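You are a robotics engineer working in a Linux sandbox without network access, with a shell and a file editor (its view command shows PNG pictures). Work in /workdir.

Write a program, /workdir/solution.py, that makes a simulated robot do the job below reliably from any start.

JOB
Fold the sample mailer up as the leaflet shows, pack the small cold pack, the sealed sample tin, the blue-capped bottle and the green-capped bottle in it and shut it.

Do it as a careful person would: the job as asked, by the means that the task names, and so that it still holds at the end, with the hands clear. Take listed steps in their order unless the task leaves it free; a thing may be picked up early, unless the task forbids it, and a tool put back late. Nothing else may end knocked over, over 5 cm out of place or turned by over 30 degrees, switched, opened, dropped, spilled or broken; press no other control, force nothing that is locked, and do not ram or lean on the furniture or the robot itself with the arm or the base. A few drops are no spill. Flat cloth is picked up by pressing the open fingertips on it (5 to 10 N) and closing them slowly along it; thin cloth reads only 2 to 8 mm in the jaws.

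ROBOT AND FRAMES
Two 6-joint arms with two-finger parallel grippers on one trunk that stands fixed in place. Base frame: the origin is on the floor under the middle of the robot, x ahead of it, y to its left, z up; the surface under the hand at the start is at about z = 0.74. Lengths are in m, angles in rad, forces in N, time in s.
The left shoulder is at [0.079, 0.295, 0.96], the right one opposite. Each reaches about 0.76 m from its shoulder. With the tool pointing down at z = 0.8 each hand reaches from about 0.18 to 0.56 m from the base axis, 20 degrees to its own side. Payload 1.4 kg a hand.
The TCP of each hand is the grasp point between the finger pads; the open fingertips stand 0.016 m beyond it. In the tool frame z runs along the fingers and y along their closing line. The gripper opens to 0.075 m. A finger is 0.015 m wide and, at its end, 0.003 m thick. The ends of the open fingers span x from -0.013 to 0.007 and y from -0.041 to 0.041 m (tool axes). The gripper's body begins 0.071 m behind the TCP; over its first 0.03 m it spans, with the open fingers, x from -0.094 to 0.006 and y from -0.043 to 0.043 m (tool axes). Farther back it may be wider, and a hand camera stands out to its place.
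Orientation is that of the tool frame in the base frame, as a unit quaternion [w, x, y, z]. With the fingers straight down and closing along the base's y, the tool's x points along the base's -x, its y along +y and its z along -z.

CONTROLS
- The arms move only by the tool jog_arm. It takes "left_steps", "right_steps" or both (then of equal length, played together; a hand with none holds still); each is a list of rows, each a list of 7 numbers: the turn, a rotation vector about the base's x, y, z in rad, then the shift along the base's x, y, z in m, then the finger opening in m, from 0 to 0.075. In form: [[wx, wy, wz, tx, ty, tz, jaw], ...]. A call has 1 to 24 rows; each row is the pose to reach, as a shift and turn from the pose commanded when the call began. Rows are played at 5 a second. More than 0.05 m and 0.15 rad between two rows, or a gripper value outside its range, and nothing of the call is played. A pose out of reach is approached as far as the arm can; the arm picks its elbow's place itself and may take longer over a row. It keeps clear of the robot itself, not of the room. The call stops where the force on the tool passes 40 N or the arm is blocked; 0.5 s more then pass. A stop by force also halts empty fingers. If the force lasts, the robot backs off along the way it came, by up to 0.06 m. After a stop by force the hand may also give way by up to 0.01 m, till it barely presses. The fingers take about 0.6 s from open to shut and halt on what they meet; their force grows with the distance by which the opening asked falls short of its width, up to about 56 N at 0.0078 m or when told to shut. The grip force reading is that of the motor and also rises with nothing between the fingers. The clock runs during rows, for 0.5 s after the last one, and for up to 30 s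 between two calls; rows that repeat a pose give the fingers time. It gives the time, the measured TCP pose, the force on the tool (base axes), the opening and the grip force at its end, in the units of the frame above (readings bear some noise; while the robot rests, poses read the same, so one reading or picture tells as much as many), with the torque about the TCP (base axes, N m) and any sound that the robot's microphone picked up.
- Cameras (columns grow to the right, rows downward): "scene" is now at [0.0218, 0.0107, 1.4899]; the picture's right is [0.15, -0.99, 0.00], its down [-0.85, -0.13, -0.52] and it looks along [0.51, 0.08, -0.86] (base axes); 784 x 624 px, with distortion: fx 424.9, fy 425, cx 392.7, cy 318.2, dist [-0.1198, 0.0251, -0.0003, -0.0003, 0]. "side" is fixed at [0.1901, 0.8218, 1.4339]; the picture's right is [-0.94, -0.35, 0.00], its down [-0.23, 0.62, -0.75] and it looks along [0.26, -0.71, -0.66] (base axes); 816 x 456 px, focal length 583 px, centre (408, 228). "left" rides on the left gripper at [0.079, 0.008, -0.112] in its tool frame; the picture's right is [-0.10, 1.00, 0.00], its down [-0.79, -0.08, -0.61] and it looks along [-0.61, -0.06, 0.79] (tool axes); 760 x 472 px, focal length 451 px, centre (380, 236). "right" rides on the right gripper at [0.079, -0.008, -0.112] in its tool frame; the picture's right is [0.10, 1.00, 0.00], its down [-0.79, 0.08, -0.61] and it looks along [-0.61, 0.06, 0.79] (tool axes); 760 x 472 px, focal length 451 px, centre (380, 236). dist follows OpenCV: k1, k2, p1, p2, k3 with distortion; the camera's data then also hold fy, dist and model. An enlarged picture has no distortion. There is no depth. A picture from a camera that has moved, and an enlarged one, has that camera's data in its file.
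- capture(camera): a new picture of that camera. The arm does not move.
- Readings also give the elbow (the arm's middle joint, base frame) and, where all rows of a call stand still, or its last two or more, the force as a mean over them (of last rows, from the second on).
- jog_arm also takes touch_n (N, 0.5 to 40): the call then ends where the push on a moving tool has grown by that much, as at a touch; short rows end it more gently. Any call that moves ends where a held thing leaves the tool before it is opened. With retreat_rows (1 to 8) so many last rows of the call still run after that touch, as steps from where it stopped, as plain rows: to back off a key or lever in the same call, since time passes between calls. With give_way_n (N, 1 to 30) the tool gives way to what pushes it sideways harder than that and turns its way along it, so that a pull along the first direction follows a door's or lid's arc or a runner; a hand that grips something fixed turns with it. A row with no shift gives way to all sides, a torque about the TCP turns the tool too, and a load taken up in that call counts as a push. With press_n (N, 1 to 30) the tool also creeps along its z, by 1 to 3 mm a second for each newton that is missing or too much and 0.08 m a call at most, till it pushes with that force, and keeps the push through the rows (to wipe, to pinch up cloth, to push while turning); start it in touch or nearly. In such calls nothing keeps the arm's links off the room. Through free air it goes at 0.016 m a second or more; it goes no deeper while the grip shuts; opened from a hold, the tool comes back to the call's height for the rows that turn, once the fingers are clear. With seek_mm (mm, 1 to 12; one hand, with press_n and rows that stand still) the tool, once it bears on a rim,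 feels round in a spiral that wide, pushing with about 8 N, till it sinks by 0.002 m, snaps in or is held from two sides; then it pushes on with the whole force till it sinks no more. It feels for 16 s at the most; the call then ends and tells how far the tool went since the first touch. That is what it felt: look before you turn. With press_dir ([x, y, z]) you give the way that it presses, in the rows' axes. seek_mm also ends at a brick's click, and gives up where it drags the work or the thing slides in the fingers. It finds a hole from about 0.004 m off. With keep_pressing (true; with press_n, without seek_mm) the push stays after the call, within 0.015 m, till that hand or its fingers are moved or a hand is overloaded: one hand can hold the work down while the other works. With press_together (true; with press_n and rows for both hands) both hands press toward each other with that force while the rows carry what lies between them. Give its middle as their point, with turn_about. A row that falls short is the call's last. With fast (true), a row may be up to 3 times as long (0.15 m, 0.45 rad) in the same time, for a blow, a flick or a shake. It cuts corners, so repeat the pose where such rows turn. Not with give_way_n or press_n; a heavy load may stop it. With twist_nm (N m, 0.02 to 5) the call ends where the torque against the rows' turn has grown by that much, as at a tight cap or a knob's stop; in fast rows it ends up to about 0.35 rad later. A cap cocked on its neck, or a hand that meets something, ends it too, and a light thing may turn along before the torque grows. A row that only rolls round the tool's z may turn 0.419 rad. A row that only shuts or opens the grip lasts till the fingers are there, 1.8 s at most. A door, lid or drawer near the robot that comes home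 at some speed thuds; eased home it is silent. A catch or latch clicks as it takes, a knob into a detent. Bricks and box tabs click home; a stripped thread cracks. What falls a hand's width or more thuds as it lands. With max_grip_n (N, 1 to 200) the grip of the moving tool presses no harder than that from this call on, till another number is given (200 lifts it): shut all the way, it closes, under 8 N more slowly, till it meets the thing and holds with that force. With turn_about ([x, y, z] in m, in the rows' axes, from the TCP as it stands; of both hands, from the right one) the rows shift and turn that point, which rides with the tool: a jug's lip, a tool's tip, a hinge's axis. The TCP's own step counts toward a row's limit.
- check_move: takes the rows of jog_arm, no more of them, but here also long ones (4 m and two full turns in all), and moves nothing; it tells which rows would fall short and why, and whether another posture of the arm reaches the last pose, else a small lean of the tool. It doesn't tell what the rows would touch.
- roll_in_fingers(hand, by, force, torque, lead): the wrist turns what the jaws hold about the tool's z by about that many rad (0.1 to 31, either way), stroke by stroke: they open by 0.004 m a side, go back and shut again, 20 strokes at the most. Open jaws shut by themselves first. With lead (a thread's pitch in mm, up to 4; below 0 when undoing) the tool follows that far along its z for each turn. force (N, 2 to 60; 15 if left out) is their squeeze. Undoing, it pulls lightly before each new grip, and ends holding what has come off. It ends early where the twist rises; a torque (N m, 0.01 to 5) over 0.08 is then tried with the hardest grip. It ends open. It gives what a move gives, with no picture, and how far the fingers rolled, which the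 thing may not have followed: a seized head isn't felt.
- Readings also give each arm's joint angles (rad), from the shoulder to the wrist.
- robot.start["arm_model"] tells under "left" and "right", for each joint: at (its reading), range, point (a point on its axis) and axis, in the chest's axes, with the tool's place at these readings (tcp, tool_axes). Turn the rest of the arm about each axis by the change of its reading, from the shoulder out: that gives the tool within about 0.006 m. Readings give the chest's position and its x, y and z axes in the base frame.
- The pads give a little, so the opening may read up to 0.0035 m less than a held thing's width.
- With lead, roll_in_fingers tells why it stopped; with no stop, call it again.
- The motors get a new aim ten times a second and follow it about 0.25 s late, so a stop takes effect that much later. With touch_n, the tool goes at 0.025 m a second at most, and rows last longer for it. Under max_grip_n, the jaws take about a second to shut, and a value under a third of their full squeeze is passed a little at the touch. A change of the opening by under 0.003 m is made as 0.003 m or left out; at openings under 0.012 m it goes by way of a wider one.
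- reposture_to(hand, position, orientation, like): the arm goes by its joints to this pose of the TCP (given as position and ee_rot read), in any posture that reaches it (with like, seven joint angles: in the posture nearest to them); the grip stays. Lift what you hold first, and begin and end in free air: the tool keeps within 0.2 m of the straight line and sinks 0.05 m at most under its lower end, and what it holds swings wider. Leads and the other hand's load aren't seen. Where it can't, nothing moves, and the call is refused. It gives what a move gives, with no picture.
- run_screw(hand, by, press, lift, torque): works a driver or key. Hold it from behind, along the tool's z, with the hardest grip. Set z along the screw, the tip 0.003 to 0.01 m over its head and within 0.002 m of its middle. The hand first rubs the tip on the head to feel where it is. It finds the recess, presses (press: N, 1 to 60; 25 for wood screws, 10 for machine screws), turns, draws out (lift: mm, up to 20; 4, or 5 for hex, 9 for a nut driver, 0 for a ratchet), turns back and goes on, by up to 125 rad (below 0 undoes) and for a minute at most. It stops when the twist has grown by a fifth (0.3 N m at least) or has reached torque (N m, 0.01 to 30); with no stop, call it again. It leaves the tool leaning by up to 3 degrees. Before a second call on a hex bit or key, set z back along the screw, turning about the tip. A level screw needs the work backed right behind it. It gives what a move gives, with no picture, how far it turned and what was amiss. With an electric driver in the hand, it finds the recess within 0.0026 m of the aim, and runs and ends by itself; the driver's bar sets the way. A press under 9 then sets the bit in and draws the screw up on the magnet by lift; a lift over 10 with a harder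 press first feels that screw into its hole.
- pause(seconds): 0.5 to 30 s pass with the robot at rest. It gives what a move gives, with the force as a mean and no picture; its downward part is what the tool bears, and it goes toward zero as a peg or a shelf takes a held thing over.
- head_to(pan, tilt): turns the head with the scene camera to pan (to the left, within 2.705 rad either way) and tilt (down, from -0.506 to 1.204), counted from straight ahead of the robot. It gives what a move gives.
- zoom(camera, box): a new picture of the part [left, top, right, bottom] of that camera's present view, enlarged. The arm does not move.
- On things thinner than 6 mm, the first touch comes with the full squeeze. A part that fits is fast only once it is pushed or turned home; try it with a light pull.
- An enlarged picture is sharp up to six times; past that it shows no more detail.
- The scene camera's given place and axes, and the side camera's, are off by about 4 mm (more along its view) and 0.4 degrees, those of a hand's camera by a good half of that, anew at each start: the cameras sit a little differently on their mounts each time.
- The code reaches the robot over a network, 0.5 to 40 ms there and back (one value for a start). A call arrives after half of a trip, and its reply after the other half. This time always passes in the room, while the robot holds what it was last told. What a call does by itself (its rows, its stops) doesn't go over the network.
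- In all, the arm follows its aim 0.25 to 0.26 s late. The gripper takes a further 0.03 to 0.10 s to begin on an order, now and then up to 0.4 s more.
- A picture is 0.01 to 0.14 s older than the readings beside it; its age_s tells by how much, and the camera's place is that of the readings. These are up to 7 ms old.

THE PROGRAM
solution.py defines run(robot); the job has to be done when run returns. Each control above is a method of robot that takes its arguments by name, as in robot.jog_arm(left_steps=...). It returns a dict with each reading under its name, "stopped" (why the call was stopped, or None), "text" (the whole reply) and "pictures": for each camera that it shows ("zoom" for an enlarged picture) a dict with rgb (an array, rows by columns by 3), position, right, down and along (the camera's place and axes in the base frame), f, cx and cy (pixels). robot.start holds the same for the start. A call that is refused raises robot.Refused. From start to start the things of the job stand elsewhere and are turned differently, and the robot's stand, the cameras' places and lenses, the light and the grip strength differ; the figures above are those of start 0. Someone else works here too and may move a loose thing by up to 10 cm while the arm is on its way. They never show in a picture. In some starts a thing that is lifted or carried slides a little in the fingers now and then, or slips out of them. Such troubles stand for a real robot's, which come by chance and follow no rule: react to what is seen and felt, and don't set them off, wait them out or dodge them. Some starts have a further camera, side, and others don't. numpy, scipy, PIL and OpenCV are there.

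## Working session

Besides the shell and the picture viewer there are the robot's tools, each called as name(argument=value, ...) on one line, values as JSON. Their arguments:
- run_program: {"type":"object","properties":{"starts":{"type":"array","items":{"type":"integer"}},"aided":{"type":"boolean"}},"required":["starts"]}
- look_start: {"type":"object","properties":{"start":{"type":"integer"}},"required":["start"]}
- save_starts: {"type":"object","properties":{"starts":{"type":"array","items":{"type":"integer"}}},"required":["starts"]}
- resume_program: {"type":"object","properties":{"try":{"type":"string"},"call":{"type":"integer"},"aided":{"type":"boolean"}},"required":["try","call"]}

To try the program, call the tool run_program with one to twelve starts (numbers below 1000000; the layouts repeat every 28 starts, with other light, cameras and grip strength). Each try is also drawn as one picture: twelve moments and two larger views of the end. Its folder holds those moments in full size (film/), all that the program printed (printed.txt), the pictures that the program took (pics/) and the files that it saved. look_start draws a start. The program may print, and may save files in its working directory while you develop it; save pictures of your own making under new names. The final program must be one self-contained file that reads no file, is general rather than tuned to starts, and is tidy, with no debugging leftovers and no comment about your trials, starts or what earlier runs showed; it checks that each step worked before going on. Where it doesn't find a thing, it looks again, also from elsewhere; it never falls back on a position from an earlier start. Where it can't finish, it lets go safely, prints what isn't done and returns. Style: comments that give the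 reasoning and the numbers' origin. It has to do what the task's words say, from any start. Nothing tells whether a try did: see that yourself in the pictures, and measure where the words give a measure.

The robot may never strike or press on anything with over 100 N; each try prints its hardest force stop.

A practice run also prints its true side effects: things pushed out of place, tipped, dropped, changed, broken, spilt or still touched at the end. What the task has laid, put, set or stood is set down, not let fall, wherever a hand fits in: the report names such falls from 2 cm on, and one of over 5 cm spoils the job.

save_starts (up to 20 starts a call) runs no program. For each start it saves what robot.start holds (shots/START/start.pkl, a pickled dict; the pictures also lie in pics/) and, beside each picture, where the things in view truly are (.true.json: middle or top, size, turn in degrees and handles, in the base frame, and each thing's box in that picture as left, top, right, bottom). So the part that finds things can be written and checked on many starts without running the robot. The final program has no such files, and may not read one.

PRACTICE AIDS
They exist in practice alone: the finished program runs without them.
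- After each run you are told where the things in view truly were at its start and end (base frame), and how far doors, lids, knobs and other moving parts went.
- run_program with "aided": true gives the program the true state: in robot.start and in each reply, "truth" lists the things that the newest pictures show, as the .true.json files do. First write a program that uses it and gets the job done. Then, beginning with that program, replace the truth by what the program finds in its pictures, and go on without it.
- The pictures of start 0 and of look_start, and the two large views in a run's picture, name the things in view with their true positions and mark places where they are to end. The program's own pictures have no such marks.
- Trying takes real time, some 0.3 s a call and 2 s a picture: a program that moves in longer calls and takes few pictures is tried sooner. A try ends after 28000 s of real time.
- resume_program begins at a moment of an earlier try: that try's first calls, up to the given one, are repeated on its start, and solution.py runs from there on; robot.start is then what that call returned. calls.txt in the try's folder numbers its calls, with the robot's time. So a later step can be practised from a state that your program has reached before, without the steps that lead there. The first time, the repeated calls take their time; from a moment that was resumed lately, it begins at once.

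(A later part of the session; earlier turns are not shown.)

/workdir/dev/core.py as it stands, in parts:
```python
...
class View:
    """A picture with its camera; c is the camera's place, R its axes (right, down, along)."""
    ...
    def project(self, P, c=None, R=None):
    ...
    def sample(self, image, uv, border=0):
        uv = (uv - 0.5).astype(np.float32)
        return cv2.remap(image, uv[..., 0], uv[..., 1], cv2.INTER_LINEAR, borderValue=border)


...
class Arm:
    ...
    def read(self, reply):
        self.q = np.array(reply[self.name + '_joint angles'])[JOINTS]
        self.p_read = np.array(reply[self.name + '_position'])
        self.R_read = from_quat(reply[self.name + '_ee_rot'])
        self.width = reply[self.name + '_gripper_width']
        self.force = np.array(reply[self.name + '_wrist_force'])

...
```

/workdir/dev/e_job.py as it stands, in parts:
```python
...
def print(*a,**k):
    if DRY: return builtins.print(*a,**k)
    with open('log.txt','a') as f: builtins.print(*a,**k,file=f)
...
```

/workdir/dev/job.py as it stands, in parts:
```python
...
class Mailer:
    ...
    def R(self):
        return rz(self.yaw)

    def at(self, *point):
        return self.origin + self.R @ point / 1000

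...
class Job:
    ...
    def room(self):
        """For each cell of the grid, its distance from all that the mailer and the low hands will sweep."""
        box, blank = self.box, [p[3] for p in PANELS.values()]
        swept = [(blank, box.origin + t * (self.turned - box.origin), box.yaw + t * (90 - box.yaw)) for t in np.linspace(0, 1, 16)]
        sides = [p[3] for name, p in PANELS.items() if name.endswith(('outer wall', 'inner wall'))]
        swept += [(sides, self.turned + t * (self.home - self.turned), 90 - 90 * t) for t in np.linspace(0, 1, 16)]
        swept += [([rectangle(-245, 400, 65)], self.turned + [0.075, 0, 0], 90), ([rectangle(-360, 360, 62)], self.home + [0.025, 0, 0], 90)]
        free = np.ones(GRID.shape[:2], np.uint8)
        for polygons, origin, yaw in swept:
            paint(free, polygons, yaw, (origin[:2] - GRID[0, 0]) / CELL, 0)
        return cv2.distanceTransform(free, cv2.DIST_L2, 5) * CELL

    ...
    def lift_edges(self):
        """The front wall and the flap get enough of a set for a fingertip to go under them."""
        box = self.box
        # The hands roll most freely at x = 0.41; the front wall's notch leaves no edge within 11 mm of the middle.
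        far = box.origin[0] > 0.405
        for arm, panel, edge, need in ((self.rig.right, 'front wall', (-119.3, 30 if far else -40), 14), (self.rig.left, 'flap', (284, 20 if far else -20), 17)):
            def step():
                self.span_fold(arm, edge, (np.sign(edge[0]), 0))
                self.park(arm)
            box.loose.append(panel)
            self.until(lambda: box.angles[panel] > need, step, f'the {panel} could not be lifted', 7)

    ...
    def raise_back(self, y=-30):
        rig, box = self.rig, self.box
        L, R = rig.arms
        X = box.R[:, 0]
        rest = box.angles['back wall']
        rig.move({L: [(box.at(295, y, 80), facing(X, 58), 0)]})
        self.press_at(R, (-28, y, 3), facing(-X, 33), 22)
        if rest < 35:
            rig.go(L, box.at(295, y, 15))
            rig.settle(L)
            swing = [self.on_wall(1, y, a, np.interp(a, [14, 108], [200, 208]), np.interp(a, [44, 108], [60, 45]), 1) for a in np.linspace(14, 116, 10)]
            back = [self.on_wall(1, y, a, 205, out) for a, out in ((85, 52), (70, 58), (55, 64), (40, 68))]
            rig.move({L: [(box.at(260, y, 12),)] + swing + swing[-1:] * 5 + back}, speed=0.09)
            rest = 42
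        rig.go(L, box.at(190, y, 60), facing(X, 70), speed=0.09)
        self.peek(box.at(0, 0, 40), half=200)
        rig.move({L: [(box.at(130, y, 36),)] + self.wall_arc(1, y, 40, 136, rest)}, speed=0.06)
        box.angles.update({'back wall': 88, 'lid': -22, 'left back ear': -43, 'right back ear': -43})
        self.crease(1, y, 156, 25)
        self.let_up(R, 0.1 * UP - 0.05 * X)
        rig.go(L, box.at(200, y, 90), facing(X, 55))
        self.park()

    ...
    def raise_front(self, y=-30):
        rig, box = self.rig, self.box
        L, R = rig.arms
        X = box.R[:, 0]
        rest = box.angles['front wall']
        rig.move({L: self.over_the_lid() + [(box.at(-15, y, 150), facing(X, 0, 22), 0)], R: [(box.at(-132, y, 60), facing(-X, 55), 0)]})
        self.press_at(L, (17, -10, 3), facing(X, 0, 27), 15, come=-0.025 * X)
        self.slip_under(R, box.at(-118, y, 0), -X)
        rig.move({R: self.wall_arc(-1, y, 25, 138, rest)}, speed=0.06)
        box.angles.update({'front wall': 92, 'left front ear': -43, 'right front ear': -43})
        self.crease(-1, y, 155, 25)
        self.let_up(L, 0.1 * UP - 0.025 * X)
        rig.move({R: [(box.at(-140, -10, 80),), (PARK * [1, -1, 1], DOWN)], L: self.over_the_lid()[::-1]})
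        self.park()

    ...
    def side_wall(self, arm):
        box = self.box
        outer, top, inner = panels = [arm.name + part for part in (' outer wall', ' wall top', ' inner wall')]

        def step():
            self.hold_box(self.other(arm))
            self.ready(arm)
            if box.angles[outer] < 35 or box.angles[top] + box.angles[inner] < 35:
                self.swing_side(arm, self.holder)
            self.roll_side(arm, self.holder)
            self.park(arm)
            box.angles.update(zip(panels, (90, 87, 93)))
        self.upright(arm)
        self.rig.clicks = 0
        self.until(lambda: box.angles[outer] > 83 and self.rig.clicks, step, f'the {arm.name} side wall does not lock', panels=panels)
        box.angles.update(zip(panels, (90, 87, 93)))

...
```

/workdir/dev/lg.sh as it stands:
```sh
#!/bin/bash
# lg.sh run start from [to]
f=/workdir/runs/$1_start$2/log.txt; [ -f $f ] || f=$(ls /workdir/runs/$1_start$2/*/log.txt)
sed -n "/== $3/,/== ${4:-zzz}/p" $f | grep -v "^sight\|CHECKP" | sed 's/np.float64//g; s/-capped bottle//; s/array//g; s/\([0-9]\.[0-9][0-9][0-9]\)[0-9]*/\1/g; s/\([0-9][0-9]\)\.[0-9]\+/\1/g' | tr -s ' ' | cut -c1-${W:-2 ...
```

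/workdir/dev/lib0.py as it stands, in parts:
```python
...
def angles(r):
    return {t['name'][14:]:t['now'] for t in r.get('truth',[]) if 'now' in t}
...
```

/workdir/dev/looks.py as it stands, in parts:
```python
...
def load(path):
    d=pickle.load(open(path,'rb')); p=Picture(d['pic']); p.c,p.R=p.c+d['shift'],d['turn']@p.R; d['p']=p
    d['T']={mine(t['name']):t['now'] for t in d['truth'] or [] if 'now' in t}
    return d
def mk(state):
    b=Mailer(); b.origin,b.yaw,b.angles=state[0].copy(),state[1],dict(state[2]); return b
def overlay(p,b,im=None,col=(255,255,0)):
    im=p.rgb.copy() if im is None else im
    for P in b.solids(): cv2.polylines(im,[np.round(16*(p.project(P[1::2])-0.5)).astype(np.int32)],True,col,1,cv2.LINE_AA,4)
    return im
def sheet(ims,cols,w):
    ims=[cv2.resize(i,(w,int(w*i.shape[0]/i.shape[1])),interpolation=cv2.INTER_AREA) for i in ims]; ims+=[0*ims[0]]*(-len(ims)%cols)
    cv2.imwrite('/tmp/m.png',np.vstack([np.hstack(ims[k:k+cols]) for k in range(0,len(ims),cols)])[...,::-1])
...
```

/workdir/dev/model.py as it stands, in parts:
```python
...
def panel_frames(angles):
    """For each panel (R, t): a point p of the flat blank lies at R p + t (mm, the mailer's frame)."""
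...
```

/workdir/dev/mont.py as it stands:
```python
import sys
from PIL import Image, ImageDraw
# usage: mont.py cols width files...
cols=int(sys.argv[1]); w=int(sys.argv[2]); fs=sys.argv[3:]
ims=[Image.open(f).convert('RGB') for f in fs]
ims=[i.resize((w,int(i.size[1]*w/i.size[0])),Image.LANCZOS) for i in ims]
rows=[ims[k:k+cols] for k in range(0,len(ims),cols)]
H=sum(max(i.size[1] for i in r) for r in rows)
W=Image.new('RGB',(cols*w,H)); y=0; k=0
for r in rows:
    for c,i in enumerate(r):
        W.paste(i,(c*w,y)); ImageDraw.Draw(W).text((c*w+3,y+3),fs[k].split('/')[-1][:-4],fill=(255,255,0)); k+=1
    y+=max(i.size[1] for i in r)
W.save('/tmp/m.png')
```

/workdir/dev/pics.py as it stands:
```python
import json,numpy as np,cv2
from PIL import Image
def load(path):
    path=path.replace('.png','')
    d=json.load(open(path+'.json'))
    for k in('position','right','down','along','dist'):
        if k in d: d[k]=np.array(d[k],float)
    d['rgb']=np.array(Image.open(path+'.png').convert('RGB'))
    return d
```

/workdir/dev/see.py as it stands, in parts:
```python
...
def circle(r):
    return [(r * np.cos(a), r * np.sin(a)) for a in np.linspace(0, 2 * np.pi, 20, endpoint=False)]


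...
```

```bash
cd /workdir; echo S3; W=200 dev/lg.sh 070 3 make_room turn_blank | head -24;  W=250 dev/lg.sh 070 3 lift_edges back_wall; W=160 dev/lg.sh 070 3 rb_ear rf_ear; W=250 dev/lg.sh 070 3 pack2 pack3; echo S12;  W=250 dev/lg.sh 070 12 turn_blank keep_room
```

```text
S3
== make_room
 items [(0.91, (0.87)), (0.93, (0.96)), (0.7, (0.53)), (0.61, (0.27))]
 grasp green -58 302 30 0
 grasp blue -18 342 22 0
 found blue [-1.5 -1.125 0. ] 340 0.798
 grasp blue -19 340 22 0
 picked 0.025 [ 0.000 0.093 -0.674]
aside blue [0.585 0.345 0.749] 0.005
LOOK t97 [0.419 0.081] 2.4 q0.95 err [5 3] -0.6 | 
 items [(0.91, (0.87)), (0.93, (0.96)), (0.67, (0.46)), (0.61, (0.28))]
 grasp green -58 302 30 0
 grasp blue 8 8 22 0
 grasp cold pack -69 111 22 0
 found cold pack [ 0.75 -1.875 0. ] 110 0.932
 grasp cold pack -70 110 22 0
 picked 0.049 [ 1.980 0.769 -0.757]
aside cold pack [ 0.582 -0.295 0.747] 0.005
LOOK t125 [0.419 0.081] 2.4 q0.96 err [5 3] -0.6 | 
 items [(0.92, (0.86)), (0.92, (0.95)), (0.67, (0.44)), (0.61, (0.28))]
 grasp green -58 302 30 0
 grasp blue 3 3 22 0
 grasp cold pack 1 1 22 0
 grasp tin 20 0 22 0
 not seen 0.0
== lift_edges
 span 0.067 top 0.061
LOOK t256 [ 0.367 -0.009] 89 q0.99 err [5 3] -0.6 FW=12/13 | 
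 span 0.066 reply: stopped in row 7 (right hand): the force on the tool passed its limit at 40 N (the readings are from after the stop); the commanded pose is now the measured one
 stopped: stopped in row 7 (right hand): the force on the tool passed its limit at 40 N (the readings are from after the stop); the commanded pose is now the measured one [(([0.65, 0.98, 1.25, 1.05, 2. , 0.62]), ([ 2.7, 1.5, -0.4]))]
RETREAT
LOOK t288 [ 0.366 -0.007] 89 q1.00 err [4 3] -0.6 FW=13/14 | 
 span 0.065 top 0.059
LOOK t316 [ 0.366 -0.008] 89 q0.99 err [4 3] -0.6 FW=22/nan | 
 span 0.069 top 0.039
LOOK t339 [ 0.367 -0.008] 89 q0.98 err [5 4] -0.6 FW=22/nan F=14/16 | 
 span 0.063 top 0.053
LOOK t365 [ 0.367 -0.006] 89 q0.98 err [4 3] -0.6 FW=22/nan F=25/25 | 
== back_wall
== rb_ear
LOOK t522 [0.431 0.002] 0.2 q0.90 err [4 3] 0.2 F=20/nan BW=87/nan lid=-21/nan RBE=-40/nan | 
 pinch 0.002
LOOK t531 [0.43 0.002] 0.1 q0.88 err [4 3] 0.1 F=19/nan BW=87/87 lid=-20/-21 | FW=88
 ear1 [ 51 -110 26 ] [ 23 -103 20 ]
 truth [0.425, -0.002, 0.742] y0.0 t1 BW=95 FW=89 LFE=-42 RBE=27 RFE=-42 RLW=-1
 truth [0.424, -0.002, 0.742] y-1.0 t0 BW=94 FW=88 LFE=-42 RBE=4 RLW=-1
 truth [0.412, 0.036, 0.741] y5.0 t0 BW=97 FW=93 LFE=-42 LOW=1 RBE=21 RFE=-42 RIW=1 RLW=-1 RWT=1
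LOOK t583 [0.411 0.036] 2.5 q0.92 err [4 3] -0.5 F=21/nan BW=94/94 lid=-22/-22 RBE=5/nan | FW=94
 ear1 [ 17 -101 22] [ 20 -103 20 ]
 truth [0.407, 0.032, 0.742] y3.0 t0 BW=92 FW=94 LFE=-42 LOW=1 RBE=92 RFE=-42 RIW=1 RLW=-1 RWT=1
 truth [0.407, 0.032, 0.742] y3.0 t0 BW=92 FW=94 LBE=-40 LFE=-42 LOW=1 RBE=47 RIW=1 RLW=-1 RWT=1
 truth [0.407, 0.032, 0.742] y3.0 t0 BW=82 FW=93 LFE=-42 LOW=1 RBE=142 RFE=-42 RIW=1 RLW=-1 RWT=1
LOOK t634 [0.412 0.034] 2.6 q0.91 err [4 3] -0.4 F=20/nan BW=83/82 lid=-22/-22 RBE=85/nan | FW=93
== rf_ear
== pack2
 packed? blue 0.22
 items [(0.66, (0.37))]
 grasp blue 3 3 22 0
 found blue [ 0. -0.75 0. ] 5.25 0.701
 grasp blue 5 5 22 0
 picked 0.025 [-0.043 -0.745 0.203 ]
 lowered [ 3.419 -73 34] [ 2. -74. 32.] 0.025 [-1.6 1.3 0.8]
 placed [ 11 -75 18] 0.025 [-1.1 -2.1 3.1]
 reply: left hand out of reach, approached as far as the arm can: row 1 (row 1: the arm can't take that pose from this posture; short by 0.0 m and 0.052 rad)
 stopped: None [(([0.77, 0.89, 1.42, 0.32, 1.62, 0.8 ]), ([-0.2, 0.4, 0. ]))]
LOOK t1071 [ 0.435 -0.003] -0.4 q0.98 err [4 3] -0.4 F=26/nan BW=90/nan lid=-24/nan | RIW=90
 packed? blue 1.14
== pack3
S12
== turn_blank
LOOK t153 [0.34 0.014] -2.9 q0.96 err [3 0] 0.1 | 
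drag (0.6, [[175, 115, 2], [87, -55, 2]], ([0. , 0.000]), (0.146))
 reply: stopped in row 20 (left hand): the force on the tool passed its limit at 40 N (the readings are from after the stop); the commanded pose is now the measured one
 stopped: stopped in row 20 (left hand): the force on the tool passed its limit at 40 N (the readings are from after the stop); the commanded pose is now the measured one [(([ 0.18, 0.41, 2.3 , 0.15, 1.22, -0.78]), ([-1.1, -0.4, 1.1])), (([ 0.74, 0.8
RETREAT
LOOK t188 [0.315 0.043] 24 q0.98 err [3 0] 0.1 | 
drag (1, [[250, 55, 2], [87, -55, 2]], ([0. , 0.018]), (0.141))
 dragged [(([5.9, 1.1, 6. ]), ([-0.003, -2.186, 3.078 ])), (([-4. , -1. , 7.1]), ([-0.074, 0.635, 3.149 ]))]
LOOK t206 [0.348 0.005] 73 q0.98 err [4 0] 0.2 | 
drag (1, [[250, -55, 2], [0, -135, 2]], ([0. , 0.038]), (0.234))
 dragged [(([4.3, 0.3, 7.4]), ([-16, 2.657 , 2.944])), (([-4.1, -4.5, 6.6]), ([-0.831, 6.530, 3.800]))]
 dragged [(([-2.3, 1.1, 10]), ([-14, 2.627 , 2.064])), (([-3.7, -3.6, 7. ]), ([-0.831, 6.530, 3.800]))]
LOOK t222 [ 0.37 -0.008] 89 q0.99 err [2 0] -0.3 | 
== keep_room
```

```bash
cd /workdir; echo S8; W=250 dev/lg.sh 070 8 square_up rf_ear;  W=250 dev/lg.sh 070 8 right_side pack0 | grep -v "^ roll\|^ truth" | head -14; echo S5;  W=200 dev/lg.sh 070 5 pack1 pack2
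```

```text
S8
== square_up
 pinch 0.002
LOOK t449 [0.463 0.002] -0.0 q0.86 err [5 6] -0.0 F=20/nan BW=87/nan lid=-21/nan | 
== rb_ear
LOOK t449 [0.463 0.002] -0.1 q0.86 err [5 6] -0.1 F=19/nan BW=87/nan lid=-20/nan RBE=-40/nan | 
 pinch 0.002
LOOK t457 [0.464 0.001] 0.0 q0.88 err [4 5] 0.0 F=18/nan BW=86/88 lid=-19/-22 | FW=88
 miss right 0.111 [0.07 1.04 1.49 0.34 0.51 0.18]
 ear1 [ 15 -96 7.289] [ 23 -103 20 ]
 truth [0.459, -0.004, 0.742] y-1.0 t0 BW=87 FW=88 LFE=-43 RBE=-42 RFE=-43 RLW=-1
 truth [0.459, -0.004, 0.742] y0.0 t0 BW=87 FW=88 LFE=-43 RBE=-42 RLW=-1
 truth [0.459, -0.004, 0.742] y-1.0 t0 BW=87 FW=88 LFE=-43 lid=-22 RBE=-42 RFE=-43 RLW=-1
LOOK t510 [0.463 0.001] -0.3 q0.90 err [4 5] -0.3 F=19/nan BW=86/87 lid=-19/-22 RBE=-41/nan | FW=88
 miss right 0.024 [-0.07 1.7 0.09 1.33 0.49 -0.11]
 miss right 0.024 [-0.07 1.7 0.09 1.33 0.49 -0.11]
 miss right 0.024 [-0.07 1.7 0.09 1.33 0.49 -0.11]
 miss right 0.024 [-0.07 1.7 0.09 1.33 0.49 -0.11]
 miss right 0.114 [0.07 1.04 1.51 0.32 0.51 0.19]
 ear1 [ 16 -97 9.023] [ 23 -103 20 ]
 truth [0.458, -0.004, 0.742] y-1.0 t0 BW=86 FW=88 LFE=-43 RBE=-42 RFE=-43 RLW=-1
 truth [0.458, -0.004, 0.742] y-1.0 t0 BW=86 FW=88 LFE=-43 RBE=-42 RLW=-1
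 reply: stopped in row 4 (right hand): the force on the tool passed its limit at 40 N (the readings are from after the stop); the commanded pose is now the measured one
 stopped: stopped in row 4 (right hand): the force on the tool passed its limit at 40 N (the readings are from after the stop); the commanded pose is now the measured one [(([ 0.16, 0.73, 1.92, -0.04, 1.02, -1.3 ]), ([ 0.1, -1. , 0.4]))]
RETREAT
LOOK t556 [0.462 0. ] -1.7 q0.89 err [4 5] 0.3 F=19/nan BW=86/nan lid=-21/nan RBE=-41/nan | 
 pinch 0.002
LOOK t564 [ 0.464 -0. ] -1.6 q0.89 err [5 5] 0.4 F=19/nan BW=85/86 lid=-20/-22 | FW=88
 ear1 [ 32 -104 21] [ 23 -103 20 ]
 truth [0.459, -0.005, 0.742] y-2.0 t0 BW=92 FW=88 LFE=-43 RBE=82 RFE=-43 RLW=-1
 truth [0.459, -0.005, 0.742] y-2.0 t0 BW=92 FW=88 LFE=-43 RBE=41 RLW=-1
 truth [0.459, -0.005, 0.742] y-2.0 t0 BW=81 FW=88 LFE=-43 RBE=145 RFE=-43 RLW=-1
LOOK t614 [ 0.464 -0. ] -1.5 q0.91 err [5 5] 0.5 F=20/nan BW=81/81 lid=-21/-22 RBE=87/nan | FW=88
== rf_ear
== right_side
 pinch 0.002
LOOK t851 [ 0.464 -0.004] -1.9 q0.94 err [3 4] 1.1 F=25/nan BW=88/88 lid=-20/-20 | FW=88 LIW=89 LWT=90 RFE=83
 reply: stopped in row 2 (right hand): the held thing left the tool; the commanded pose is now the measured one
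 stopped: stopped in row 2 (right hand): the held thing left the tool; the commanded pose is now the measured one [(([ 0.52, 0.62, 2.08, -0.26, 1.93, 0.45]), ([0.1, 0.8, 0.5]))]
 reply: stopped in row 2 (left hand): the force on the tool passed its limit at 40 N (the readings are from after the stop); the commanded pose is now the measured one
 stopped: stopped in row 2 (left hand): the force on the tool passed its limit at 40 N (the readings are from after the stop); the commanded pose is now the measured one [(([ 0.52, 0.62, 2.08, -0.26, 1.93, 0.44]), ([-0.9, -0.5, 0.5]))]
RETREAT
LOOK t923 [ 0.467 -0.003] -1.7 q0.98 err [5 6] 0.3 F=26/nan BW=88/nan lid=-20/nan ROW=89/90 RWT=9/70 RIW=0/nan | LWT=90
 pinch 0.002
LOOK t932 [ 0.467 -0.003] -2.0 q0.99 err [4 6] 0.0 F=26/nan BW=87/88 lid=-19/-20 | FW=88 LIW=89 LWT=90
 squeezed [ 36 -99 29 ] 0.008 [2.1 1.1 0. ]
 reply: heard: click, click
 pressed [ 31 -100 21] [-40 -99 70] 0.009 [ 1.9 -0.5 19]
S5
== pack1
 packed? tin 0.03
 items [(0.95, (0.97))]
 grasp tin -13 0 22 0
 found tin [0. 0.75 0. ] 0.0 0.978
 grasp tin -13 0 22 0
 picked 0.048 [ 2.178 -1.913 4.689 ]
 reply: stopped in row 1 (right hand): the held thing left the tool; the commanded pose is now the measured one
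 stopped: stopped in row 1 (right hand): the held thing left the tool; the commanded pose is now the measured one [(([-0.21, 0.87, 1.28, 0.66, 1.57, -0. ]), ([-3.4, 0.6, -0.7]))]
RETREAT
LOOK t864 [ 0.434 -0.003] -1.2 q0.99 err [ 0 -5] -0.2 F=24/nan BW=90/nan lid=-19/nan | LWT=90 RIW=90
 packed? tin 0.03
 items [(0.94, (0.97))]
 grasp tin -13 0 22 0
 found tin [-1.5 0.375 0. ] 0.0 0.979
 grasp tin -13 0 22 0
 picked 0.048 [ 1.083 -0.638 1.697]
 lowered [ 2.557 31 32] [ 2. 34. 31] 0.048 [2.2 0. 0. ]
 placed [ 9.947 28 13] 0.048 [-1.9 -0.4 1.2]
LOOK t898 [ 0.434 -0.003] -1.2 q0.99 err [ 0 -5] -0.2 F=24/nan BW=90/nan lid=-19/nan | LWT=90
 packed? tin 1.04
== pack2
```

```bash
cd /workdir; for s in 1 2 3 4 5 7 8 9 12 13; do echo "#### $s"; W=200 dev/lg.sh 070 $s rb_ear left_side | grep -A3 "ear1" | grep -v "^--" | sed -E 's/ truth \[([0-9. ,-]*)\] y([-0-9.]*) t([0-9]*)/ t\3/; s/(LFE|RFE|FW|[LR]LW|[LR]OW|[LR]IW|[LR]WT|lid)=-?[0-9]+ ?//g' | tr '\n' ' ' | sed 's/ear1/\near1/g'; echo; done
```

```text
#### 1
 
ear1 [ 22 -101 20] [ 23 -103 20 ]  t0 BW=92 RBE=90   t0 BW=92 RBE=47   t0 BW=81 RBE=143   
ear1 [ 20 100 21] [ 25 103 20 ]  t0 LBE=90 RBE=85   t0 BW=92 LBE=47 RBE=85   t0 BW=81 LBE=145 RBE=85  
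#### 2
 
ear1 [ 19 -99 22] [ 23 -103 20 ]  t0 BW=92 RBE=92   t0 BW=92 RBE=48   t0 BW=81 RBE=141   
ear1 [21 99 21] [ 25 103 20 ]  t0 LBE=91 RBE=84   t0 BW=92 LBE=48 RBE=84   t0 BW=80 LBE=145 RBE=84  
#### 3
 
ear1 [ 51 -110 26 ] [ 23 -103 20 ]  t1 BW=95 RBE=27   t0 BW=94 RBE=4   t0 BW=97 RBE=21   
ear1 [ 17 -101 22] [ 20 -103 20 ]  t0 BW=92 RBE=92   t0 BW=92 LBE=-40 RBE=47   t0 BW=82 RBE=142   
ear1 [23 99 22 ] [ 24 103 20 ]  t0 LBE=91 RBE=85   t0 BW=90 LBE=48 RBE=85   t0 BW=81 LBE=144 RBE=85  
#### 4
 
ear1 [ 51 -111 27] [ 22 -103 20 ]  t1 BW=96 RBE=26   t0 BW=94 RBE=5   t0 BW=82 RBE=140   
ear1 [ 22 100 19] [ 25 103 20 ]  t0 LBE=89 RBE=83   t0 BW=92 LBE=46 RBE=83   t0 BW=80 LBE=146 RBE=83  
#### 5
 
ear1 [ 18 -99 20] [ 23 -103 20 ]  t0 BW=92 RBE=92   t0 BW=92 RBE=48   t0 BW=80 RBE=142   
ear1 [ 24 100 21] [ 25 103 20 ]  t0 LBE=91 RBE=84   t0 BW=89 LBE=48 RBE=84   t0 BW=80 LBE=147 RBE=84  
#### 7
 
ear1 [ 18 -98 20] [ 23 -103 20 ]  t0 BW=92 RBE=95   t0 BW=92 RBE=50   t0 BW=82 RBE=144   
ear1 [ 22 101 19] [ 25 103 20 ]  t0 LBE=90 RBE=86   t0 BW=92 LBE=47 RBE=86   t0 BW=80 LBE=146 RBE=86  
#### 8
 
ear1 [ 15 -96 7.289] [ 23 -103 20 ]  t0 BW=87 RBE=-42   t0 BW=87 RBE=-42   t0 BW=87 RBE=-42   
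ear1 [ 16 -97 9.023] [ 23 -103 20 ]  t0 BW=86 RBE=-42   t0 BW=86 RBE=-42   reply: stopped in row 4 (right hand): the force on the tool passed its limit at 40 N (the readings are from after the stop); the commanded pose is now the measured one  
ear1 [ 32 -104 21] [ 23 -103 20 ]  t0 BW=92 RBE=82   t0 BW=92 RBE=41   t0 BW=81 RBE=145   
ear1 [ 25 103 7.180] [ 25 103 20 ]  t0 LBE=83 RBE=86   miss left 0.023 [ 0.05 1.7 0.09 1.41 0.53 -0.19]  miss left 0.01 [-0.07 1.29 0.85 1.06 0.54 -0.24] 
#### 9
 
ear1 [ 20 -100 22] [ 23 -103 20 ]  t0 BW=92 RBE=90   t0 BW=92 RBE=47   t0 BW=83 RBE=142   
ear1 [ 22 100 21] [ 24 103 20 ]  t0 LBE=90 RBE=85   t0 BW=92 LBE=47 RBE=85   t0 BW=80 LBE=146 RBE=85  
#### 12
 
ear1 [ 22 -100 23] [ 23 -103 20 ]  t0 BW=92 RBE=90   t0 BW=92 RBE=47   t0 BW=81 RBE=143   
ear1 [23 99 22] [ 25 103 20 ]  t0 LBE=91 RBE=85   t0 BW=91 LBE=48 RBE=85   t0 BW=81 LBE=145 RBE=85  
#### 13
 
ear1 [ 49 -108 26] [ 22 -103 20 ]  t0 BW=97 RBE=21   t0 BW=94 RBE=4   t0 BW=97 RBE=20   
ear1 [ 16 -99 21] [ 20 -103 20 ]  t0 BW=92 RBE=91   t0 BW=92 LBE=-43 RBE=47   t0 BW=82 RBE=142   
ear1 [ 21 100 20] [ 25 103 20 ]  t0 LBE=90 RBE=85   t0 BW=92 LBE=47 RBE=85   t0 BW=81 LBE=145 RBE=85  
```

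```bash
cd /workdir; cat dev/off.py dev/offj.py dev/geo.py; grep -n "s zoom" runs/070_start3/calls.txt | awk '$2>520 && $2<600' | tr '\n' ' '
```

```text
import numpy as np
np.set_printoptions(precision=2,suppress=True,linewidth=200)
for f in ('core','model','geo'): exec(open(f'/workdir/dev/{f}.py').read())
L,R=offline()
o=np.array([0.37,0,0.74]); Rm=np.eye(3)
def M(x,y,z): return o+Rm@np.array([x,y,z])/1000
def H(a,yaw=0,out=0,back=0): return Rm@ry(-back)@rx(-a.side*out)@rz(-a.side*yaw)@DOWN
def put(a,p,Q,jaw=0):
    best=min((a.solve(p,Q,np.array(q0)) for q0 in (a.q_aim,[0.7*a.side,0.7,1.7,0.3,1.57,0],)),key=lambda x:x[1]); a.q_aim=best[0]
    return arm_spheres(a,best[0],jaw),best[0],best[1]
def pushed(a,q,f,jaw): return arm_spheres(a,q+a.tip(q)[2][:3].T@np.array(f,float)/STIFFNESS,jaw)
def on(panel,ang,pt,Q=np.eye(3)):
    Rp,t=panel_frames(ang)[panel]; return M(*(Rp@np.array(pt,float)+t)),Rm@Rp@Q
def low(S):
    m=S[:,4]>1; z=S[m,2]-S[m,3]-0.74; k=z.argmin(); return round(z[k]*1000),TAGS[int(S[m][k,4])]
def show(tag,a,p,Q,jaw,ang,below=3):
    S,q,m=put(a,p,Q,jaw); c=clearance(S,o,Rm,ang,below); c.pop('table',0)
    print(tag,f'miss{m*1000:.0f}',q.round(2),'low',low(S),'beam',beam(S),c); return S
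import numpy as np, pickle
exec(open('/workdir/solution.py').read().split('import pickle, os')[0]); exec(open('/workdir/dev/geo.py').read())
np.set_printoptions(precision=2,suppress=True,linewidth=200)
class RB: start=pickle.load(open('/workdir/shots/0/start.pkl','rb'))
job=Job(RB); L,R=job.rig.arms; box=job.box; box.origin=np.array([0.43,0,0.74])
def chk(tag,a,p,Q,jaw=0,*_,below=8,**ang):
    q,m=min((a.solve(p,Q,np.array(q0)) for q0 in (a.q_aim,[0.7*a.side,0.7,1.7,0.3,1.57,0],)),key=lambda x:x[1]); a.q_aim=q
    S=arm_spheres(a,q,jaw); c=clearance(S,box.origin,box.R,{**box.angles,**ang},below)
    print(tag,box.local(p).round(),f'miss{m*1000:.0f}' if m>0.001 else '',{k.replace('left ','L').replace('right ','R'):v for k,v in c.items()}); return S
# offline clearance model and drawing (dev only)
import pickle
def _line(a,b,n): return [np.array(a,float)+(np.array(b,float)-a)*t for t in np.linspace(0,1,n)]
def hand_spheres(jaw):
    """tool frame about the shut tips, mm: x,y,z,r,tag (0 tip, 1 finger, 2 body, 3 camera)"""
    S=[]
    for s in (1,-1):
        for h in (1.5,6,12,18,25,32,40,48,56,63,70,77):
            t=3+0.12*h if h<25 else min(24,6+0.4*(h-25)); w=6+h if h<=56 else min(97,62+(h-56)*2.5)
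            r=min(t/2,4)
            for x in np.linspace(6-r,-w+r,int((w+6)/9)+2):
                for y in {r,t-r}: S.append([x,s*(jaw*500+y),-h,r,0 if h<20 else 1])
    for x in np.linspace(-87,-4,7):
        for y in np.linspace(-31,31,5): S.append([x,y,-91,12,2])
    for h in range(110,200,15): S.append([-44,0,-h,29,2])
    S.append([-82,0,-115,15,2])
    for x in range(-10,70,10): S.append([x,0,-138,6,3])
    S.append([85,0,-138,20,3])
    return np.array(S)
def arm_spheres(a,q,jaw):
    p,R,axes,pts=a.chain(q); tip=p+R@TIP
    S=hand_spheres(jaw); out=np.c_[tip+S[:,:3]@R.T/1000,S[:,3]/1000,S[:,4]]
    ex=[]
    for d in (0.0,0.015,0.028): ex.append([*(pts[4]+d*axes[4]),0.034,4])
    for P in _line(pts[3],pts[4]+0.0*axes[4],5): ex.append([*P,0.034,4])
    for d in (-0.015,0.015): ex.append([*(pts[3]+d*axes[3]),0.036,4])
    for P in _line(pts[3],pts[2],9)[1:]: ex.append([*P,0.04,5])
    out=np.r_[out,ex]
    # carry over to the calibrated pose
    pt,Rt,_=a.tip(q); out[:,:3]=(out[:,:3]-tip)@(Rt@R.T).T+pt
    return out
def poly_dist(P,poly):
    """P in the flat blank's frame (mm) to the panel's mid-plane polygon"""
    A=np.array(poly,float); B=np.roll(A,-1,0); d=B-A
    t=np.clip(((P[:,None,:2]-A)*d).sum(2)/(d*d).sum(1),0,1)
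    e=np.linalg.norm(P[:,None,:2]-A-t[...,None]*d,axis=2).min(1)
    c=((A[:,1]>P[:,1:2])!=(B[:,1]>P[:,1:2]))&(P[:,0:1]<A[:,0]+d[:,0]*(P[:,1:2]-A[:,1])/np.where(d[:,1]==0,1e-9,d[:,1]))
    e[c.sum(1)%2==1]=0
    return np.hypot(e,P[:,2]-1.5)-1.5
TAGS=['tip','finger','body','cam','wrist','forearm']
def clearance(S,o,Rm,angles,below=8):
    P=(S[:,:3]-o)@Rm*1000; out={}
    for n,(Q,t) in panel_frames(angles).items():
        d=poly_dist((P-t)@Q,PANELS[n][3])-S[:,3]*1000; k=d.argmin()
        if d[k]<below: out[n]=(round(d[k]),TAGS[int(S[k,4])])
    m=S[:,4]>0; z=P[m,2]-S[m,3]*1000
    if z.min()<30 and S[m][z.argmin(),4]>1: out['table']=(round(z.min()),TAGS[int(S[m][z.argmin(),4])])
    return out
def gap(S,T):
    d=np.linalg.norm(S[:,None,:3]-T[None,:,:3],axis=2)-S[:,None,3]-T[None,:,3]; i,j=np.unravel_index(d.argmin(),d.shape)
    return round(d[i,j]*1000),TAGS[int(S[i,4])],TAGS[int(T[j,4])]
def draw(Ss,o,Rm,angles,size=380,scale=0.75,title=''):
    ims=[]
    for V in (np.array([[0,-1,0],[-1,0,0],[0,0,-1.]]),np.array([[0,-1,0],[0,0,-1],[1,0,0.]]),np.array([[-1,0,0],[0,0,-1],[0,-1,0.]])):
        im=np.full((size,size,3),255,np.uint8); items=[]; c=np.array([20,0,110])
        uv=lambda P: ((P-c)@V[:2].T*scale+size/2).astype(np.int32)
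        for n,(Q,t) in panel_frames(angles).items():
            P=np.array([[*p,1.5] for p in PANELS[n][3]])@Q.T+t; items.append((P.mean(0)@V[2],'p',uv(P)))
        for k,S in enumerate(Ss):
            P=(S[:,:3]-o)@Rm*1000
            for p,r,g in zip(P,S[:,3],S[:,4]): items.append((p@V[2],'s',(uv(p),max(1,int(r*1000*scale)),(200-25*int(g),120,60) if k==0 else (60,120,200-25*int(g)))))
        for _,kind,d in sorted(items,key=lambda x:-x[0]):
            if kind=='p': cv2.fillPoly(im,[d],(140,190,225))
            else: cv2.circle(im,tuple(map(int,d[0])),d[1],d[2],-1)
        for _,kind,d in items:
            if kind=='p': cv2.polylines(im,[d],True,(0,0,0),1)
        ims.append(im)
    im=np.hstack(ims); cv2.putText(im,title,(4,14),0,0.45,(0,0,200)); return im
def offline(start=0):
    s=pickle.load(open(f'/workdir/shots/{start}/start.pkl','rb')); return [Arm(n,s) for n in SIDE]
def beam(S):
    d=np.hypot(np.maximum(S[:,0]-0.153,0),np.maximum(np.abs(S[:,2]-0.862)-0.031,0))-S[:,3]; return round(d.min()*1000)
258:258 522.0 s zoom 259:259 522.6 s zoom 264:264 531.2 s zoom 270:270 544.1 s zoom 273:273 546.9 s zoom 286:286 560.4 s zoom 291:291 583.3 s zoom 292:292 583.8 s zoom 297:297 594.6 s zoom 300:300 597.5 s zoom 
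```

```bash
cd /workdir; ls runs/070_start3/pics/ | grep -A14 "^26[3-9]" | grep png | tr '\n' ' '; f=""; for s in 3 4 13 2; do t=$(grep -n "ear1" runs/070_start$s/log.txt | head -1); done; python3 - <<'E'
import re,glob
for s in (3,4,13,2):
    L=open(f'/workdir/runs/070_start{s}/log.txt').read()
    t=float(re.findall(r'LOOK t(\d+)',L[:L.index('ear1')])[-1])
    c=[l.split() for l in open(f'/workdir/runs/070_start{s}/calls.txt') if 'zoom' in l]
    print(s,[x[0] for x in c if t+2<float(x[1])<t+35])
E
```

```text
268_zoom.png 285_zoom.png 292_zoom.png 301_zoom.png 302_zoom.png 307_zoom.png 314_zoom.png 317_zoom.png 3 ['270', '273', '286']
4 ['261', '264', '277']
13 ['248', '251', '264']
2 ['232', '235', '248']
```

```bash
cd /workdir; for s in 3 4 13; do ls runs/070_start$s/pics/ | grep "^2[5-9].*png\|^30.*png" | tr '\n' ' '; echo; done
```

```text
253_zoom.png 261_zoom.png 268_zoom.png 285_zoom.png 292_zoom.png 301_zoom.png 302_zoom.png 307_zoom.png 
255_zoom.png 272_zoom.png 279_zoom.png 290_zoom.png 291_zoom.png 295_zoom.png 301_zoom.png 304_zoom.png 
261_zoom.png 268_zoom.png 277_zoom.png 278_zoom.png 283_zoom.png 289_zoom.png 292_zoom.png 305_zoom.png 
```

```bash
cd /workdir; python3 dev/mont.py 2 900 runs/070_start3/pics/314_zoom.png runs/070_start4/pics/301_zoom.png runs/070_start13/pics/289_zoom.png runs/070_start3/pics/307_zoom.png
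```

```text
(no output)
```

View /tmp/m.png

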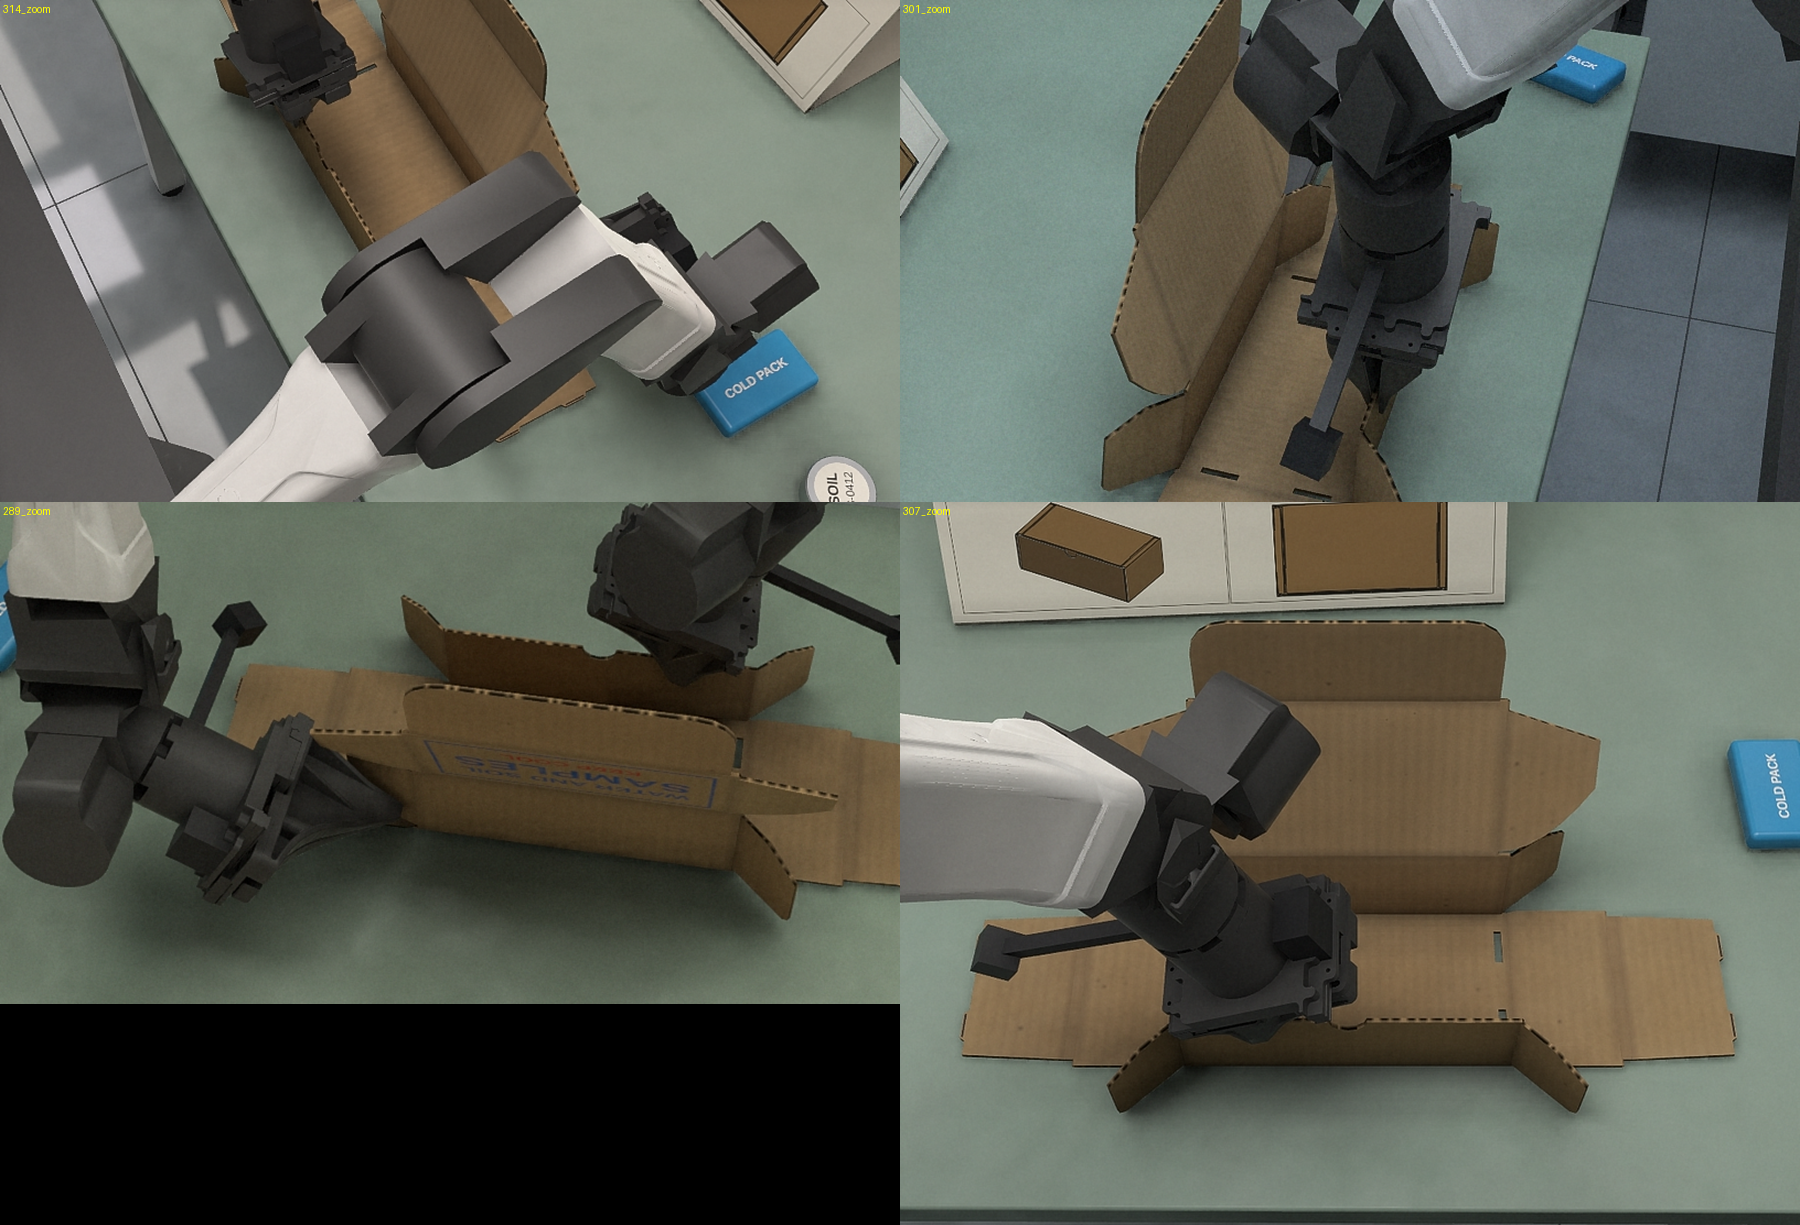

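```bash
cd /workdir; cat runs/0[4-7]*/printed.txt runs/070*/log.txt 2>/dev/null | grep "reply:" | sed -E 's/[0-9]+(\.[0-9]+)?/N/g' | cut -c1-260 | sort | uniq -c | sort -rn | head -24; cat dev/dry.py | head -70; cat dev/dryall.sh
```

```text
     21   reply: heard: click, click
     10   reply: stopped in row N (left hand): the held thing left the tool; the commanded pose is now the measured one
      6   reply: stopped in row N (right hand): the held thing left the tool; the commanded pose is now the measured one
      3   reply: stopped in row N (right hand): the force on the tool passed its limit at N N (the readings are from after the stop); the commanded pose is now the measured one
      3   reply: stopped in row N (left hand): the force on the tool passed its limit at N N (the readings are from after the stop); the commanded pose is now the measured one
      2   reply: the right forearm leant on something, up to N N
      1   span N  reply: stopped in row N (right hand): the force on the tool passed its limit at N N (the readings are from after the stop); the commanded pose is now the measured one
      1   reply: stopped in row N (left hand): the arm was blocked; the commanded pose is now the measured one
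      1   reply: left hand out of reach, approached as far as the arm can: row N (row N: the arm can't take that pose from this posture; short by N m and N rad)
"""dry run of solution.py against an ideal robot: python errors, IK misses, arm-arm and beam gaps"""
import sys, os, pickle, numpy as np
os.makedirs('/tmp/dry',exist_ok=True); os.chdir('/tmp/dry')
G={'__name__':'devmod'}; exec(open('/workdir/solution.py').read(),G); exec(open('/workdir/dev/geo.py').read(),G)
class Fake:
    class Refused(Exception): pass
    def __init__(s):
        s.s0=pickle.load(open('/workdir/shots/%s/start.pkl'%os.environ.get('S',0),'rb')); s.arms={n:G['Arm'](n,s.s0) for n in ('left','right')}
        s.t=0; s.n=0; s.jaw={n:0.075 for n in s.arms}; s.start=dict(s.s0); s.rig=None
        s.truth=None
    def sync(s,rig):
        s.rig=rig
        for a in rig.arms: b=s.arms[a.name]; b.q=a.q.copy(); b.cmd=a.cmd; s.jaw[a.name]=a.jaw
    def reply(s):
        r={'time':round(s.t,1),'stopped':None,'text':'heard: click' if s.width()==0.009 else '','pictures':{k:s.s0['pictures']['scene' if k=='zoom' else k] for k in ('left','right','scene','side','zoom')}}
        r['truth']=[]
        for n,a in s.arms.items():
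            p,R=a.chain(a.q)[:2]; r[n+'_joint angles']=list(np.insert(a.q,2,0)); r[n+'_position']=list(p); r[n+'_ee_rot']=G['to_quat'](R)
            r[n+'_gripper_width']=s.jaw[n] if s.jaw[n]>0 else s.width(); r[n+'_wrist_force']=[0,0,0]; r[n+'_torque']=[0,0,0]; r[n+'_gripper_force']=0
        return r
    def width(s):
        f=sys._getframe()
        while f:
            if 'item' in f.f_locals and f.f_code.co_name in('pick','place','set_down'): return f.f_locals['item'].width
            if f.f_code.co_name=='span_fold': return 0.06
            if f.f_code.co_name=='seat_side': return 0.009
            f=f.f_back
        return 0.002
    def goto(s,n,p,R):
        a=s.arms[n]; a.q,miss=a.solve(p+R@G['TIP'],R,a.q); return miss
    def check(s):
        S={n:G['arm_spheres'](a,a.q,s.jaw[n]) for n,a in s.arms.items()}
        return G['gap'](S['left'],S['right']),min(G['beam'](x) for x in S.values())
    def jog_arm(s,**k):
        s.n+=1; rows={n:k[n+'_steps'] for n in s.arms if n+'_steps' in k}; c0={n:s.arms[n].cmd for n in rows}; worst=((999,),999); miss=0
        for i in range(len(next(iter(rows.values())))):
            for n in rows:
                r=rows[n][i]; a=s.arms[n]; a.cmd=(c0[n][0]+r[3:6],G['rot'](r[:3])@c0[n][1]); miss=max(miss,s.goto(n,*a.cmd)); s.jaw[n]=r[6]
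            s.t+=0.2
            if i%3==0 or i==len(rows[n])-1:
                g,b=s.check(); worst=(min(worst[0],g),min(worst[1],b))
        s.t+=0.5
        if worst[0][0]<9 or worst[1]<15 or miss>0.003: print(f'  DRY call {s.n}: gap {worst[0]} beam {worst[1]} miss {miss:.3f}', [f.lineno for f in __import__('traceback').extract_stack()[1:-4]][-2:])
        return s.reply()
    def reposture_to(s,hand,position,orientation,like=None):
        s.arms[hand].cmd=(np.array(position),G['from_quat'](orientation)); s.goto(hand,*s.arms[hand].cmd); s.t+=2; return s.reply()
    def pause(s,seconds): s.t+=seconds; return s.reply()
    def capture(s,camera): return s.reply()
    def zoom(s,camera,box): return s.reply()
    def head_to(s,**k): return s.reply()
robot=Fake(); ls=G['load_state']
def load_state(rb,path):
    obj=ls(rb,path); rb.sync(getattr(obj,'rig',obj)); return obj
G['load_state']=load_state; G['save_state']=lambda *a: None
import json,glob
def sight(view,arm,o,R): arm.sights.append(0); return True
G['sight']=sight; G['Arm'].calibrate=lambda s: np.zeros(1)
T={t['name']:t for f in glob.glob('/workdir/shots/%s/pics/*.true.json'%os.environ.get('S',0)) for t in json.load(open(f))['things']}
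def find(s,picture,backdrop,away=()):
    if s.centre is None: t=[x for k,x in T.items() if s.name in k][0]; s.centre=np.array([*t['centre'][:2],0.74]); s.yaw=t['yaw']
    s.score=s.fill=1; return True
G['Item'].find=G['Item'].fit=find
def find_backdrop(picture,box,e,sides):
    g=G['GRID']; return ((g[...,0]>e+0.44)&(abs(g[...,1]-box.origin[1])<0.25)).astype(np.float32)
G['find_backdrop']=find_backdrop
G['Job'].is_packed=lambda s,i: np.linalg.norm(i.centre-s.box.origin)<0.1
G['Picture'].__init__=(lambda f: lambda s,pic: f(s,pic) if not hasattr(G.get('job'),'edge') else G['View'].__init__(s,pic))(G['Picture'].__init__)
G['run'](robot); print('dry time',round(robot.t),'calls',robot.n)
for S in 0 1 2 3 4 5 6 7 8 9 10 11 12 13; do ( echo -n "#$S "; S=$S python3 dev/dry.py 2>&1 | grep "miss [lr]\|Error\|DRY\|FAIL\|File$1" | uniq | sed 's/np.float64//g; s/-capped bottle//; s/array//g; s/\([0-9]\.[0-9][0-9][0-9]\)[0-9]*/\1/g' | tr '\n' ';' | tr -s ' ' | cut -c1-900; echo ) > /tmp/d$S.txt & if (( S % 2 )); then wait; fi; done; for S in 0 1 2 3 4 5 6 7 8 9 10 11 12 13; do grep . /tmp/d$S.txt; done
```

```bash
cd /workdir; cat > /tmp/fr.py <<'E'
exec(open('/workdir/dev/looks.py').read().split("if __name__")[0])
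import os
ims=[]
for s in (1,7):
    d=load(sorted(glob.glob(f'/workdir/runs/070_start{s}/look_*.pkl'))[-1]); b=mk(d['after']); p=d['p']
    b.angles['lid']=91.5; b.angles['back wall']=90
    X,Y=np.meshgrid(np.arange(110,235,0.25),np.arange(-100,100,0.25),indexing='ij')
    Rp,t=panel_frames(b.angles)['lid']; P=b.origin+((np.dstack([X,Y,0*X])@Rp.T+t)@b.R.T)/1000
    im=p.sample(p.rgb,p.project(P)); ims.append(im)
    f=im.astype(float); bl=np.log((f[...,2]+3)/(f[...,0]+3))
    r=bl[:,(abs(Y[0])<70)].mean(1); c=bl[(X[:,0]>135)&(X[:,0]<205)].mean(0)
    print(s,[(X[k,0],round(r[k],2)) for k in range(4,len(r)-4) if r[k]==r[k-4:k+5].max() and r[k]>np.median(r)+0.25],[(Y[0,k],round(c[k],2)) for k in range(4,len(c)-4) if c[k]==c[k-4:k+5].max() and c[k]>np.median(c)+0.35],np.median(r))
sheet(ims,2,800)
E
python3 /tmp/fr.py | sed 's/np.float64//g'
```

```text
1 [((114.0), (0.05)), ((115.75), (0.05)), ((129.0), (0.23)), ((145.5), (-0.05)), ((150.5), (-0.08)), ((154.5), (-0.06)), ((167.25), (0.09)), ((175.5), (0.08)), ((183.75), (0.17)), ((215.75), (0.39))] [((-80.25), (0.35)), ((1.5), (0.0)), ((80.25), (0.34))] -0.49965849408613927
7 [((112.75), (0.1)), ((115.5), (0.09)), ((128.75), (0.29)), ((145.25), (-0.0)), ((150.25), (-0.05)), ((154.25), (-0.02)), ((167.0), (0.12)), ((175.5), (0.12)), ((183.5), (0.2)), ((215.75), (0.42))] [((-80.25), (0.4)), ((1.5), (0.04)), ((80.5), (0.39))] -0.45986381023752965
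```

```bash
cd /workdir; grep -l "forearm leant" runs/*/printed.txt runs/070*/log.txt; W=200 dev/lg.sh 070 3 cal_left make_room | tail -12; cat > /tmp/w.py <<'E'
exec(open('/workdir/dev/looks.py').read().split("if __name__")[0]); exec(open('/workdir/dev/pics.py').read().replace('def load','def loadp'))
b=Mailer(); b.origin=np.array([0.437,-0.004,0.74]); b.yaw=-0.3
b.angles.update({'back wall':90,'front wall':89,'lid':-16,'flap':58,**{s+p:90 for s in('left','right') for p in(' outer wall',' wall top',' inner wall',' front ear',' back ear')}})
p=View(loadp('/workdir/runs/070_start3/pics/705_zoom.png')); im=overlay(p,b)
for dx in (-37.5,37.5): cv2.circle(im,tuple(p.project(b.at(73+dx,70,112)).astype(int)),3,(255,0,0),-1)
cv2.imwrite('/tmp/m.png',cv2.resize(im[80:400,280:600],None,fx=2.5,fy=2.5)[...,::-1])
E
python3 /tmp/w.py
```

```text
runs/016_start0/printed.txt
runs/053_start0/printed.txt
[3.1 1.7 1. 1.6 1.8 0.7 0.6]
LOOK t36 [0.419 0.081] 2.4 q0.95 err [5 3] -0.6 | 
== cal_right
[0.3]
[0.8 0.6]
[1.1 0.9 0.7]
[0.9 0.9 0.8 0.7]
[0.9 1.2 1.3 0.8 1.8]
[0.7 1.2 1.5 0.6 2.3 1.3]
[0.9 1.2 1.5 0.9 2.4 1.4 1.6]
LOOK t70 [0.419 0.081] 2.4 q0.95 err [5 3] -0.6 | 
== make_room
```

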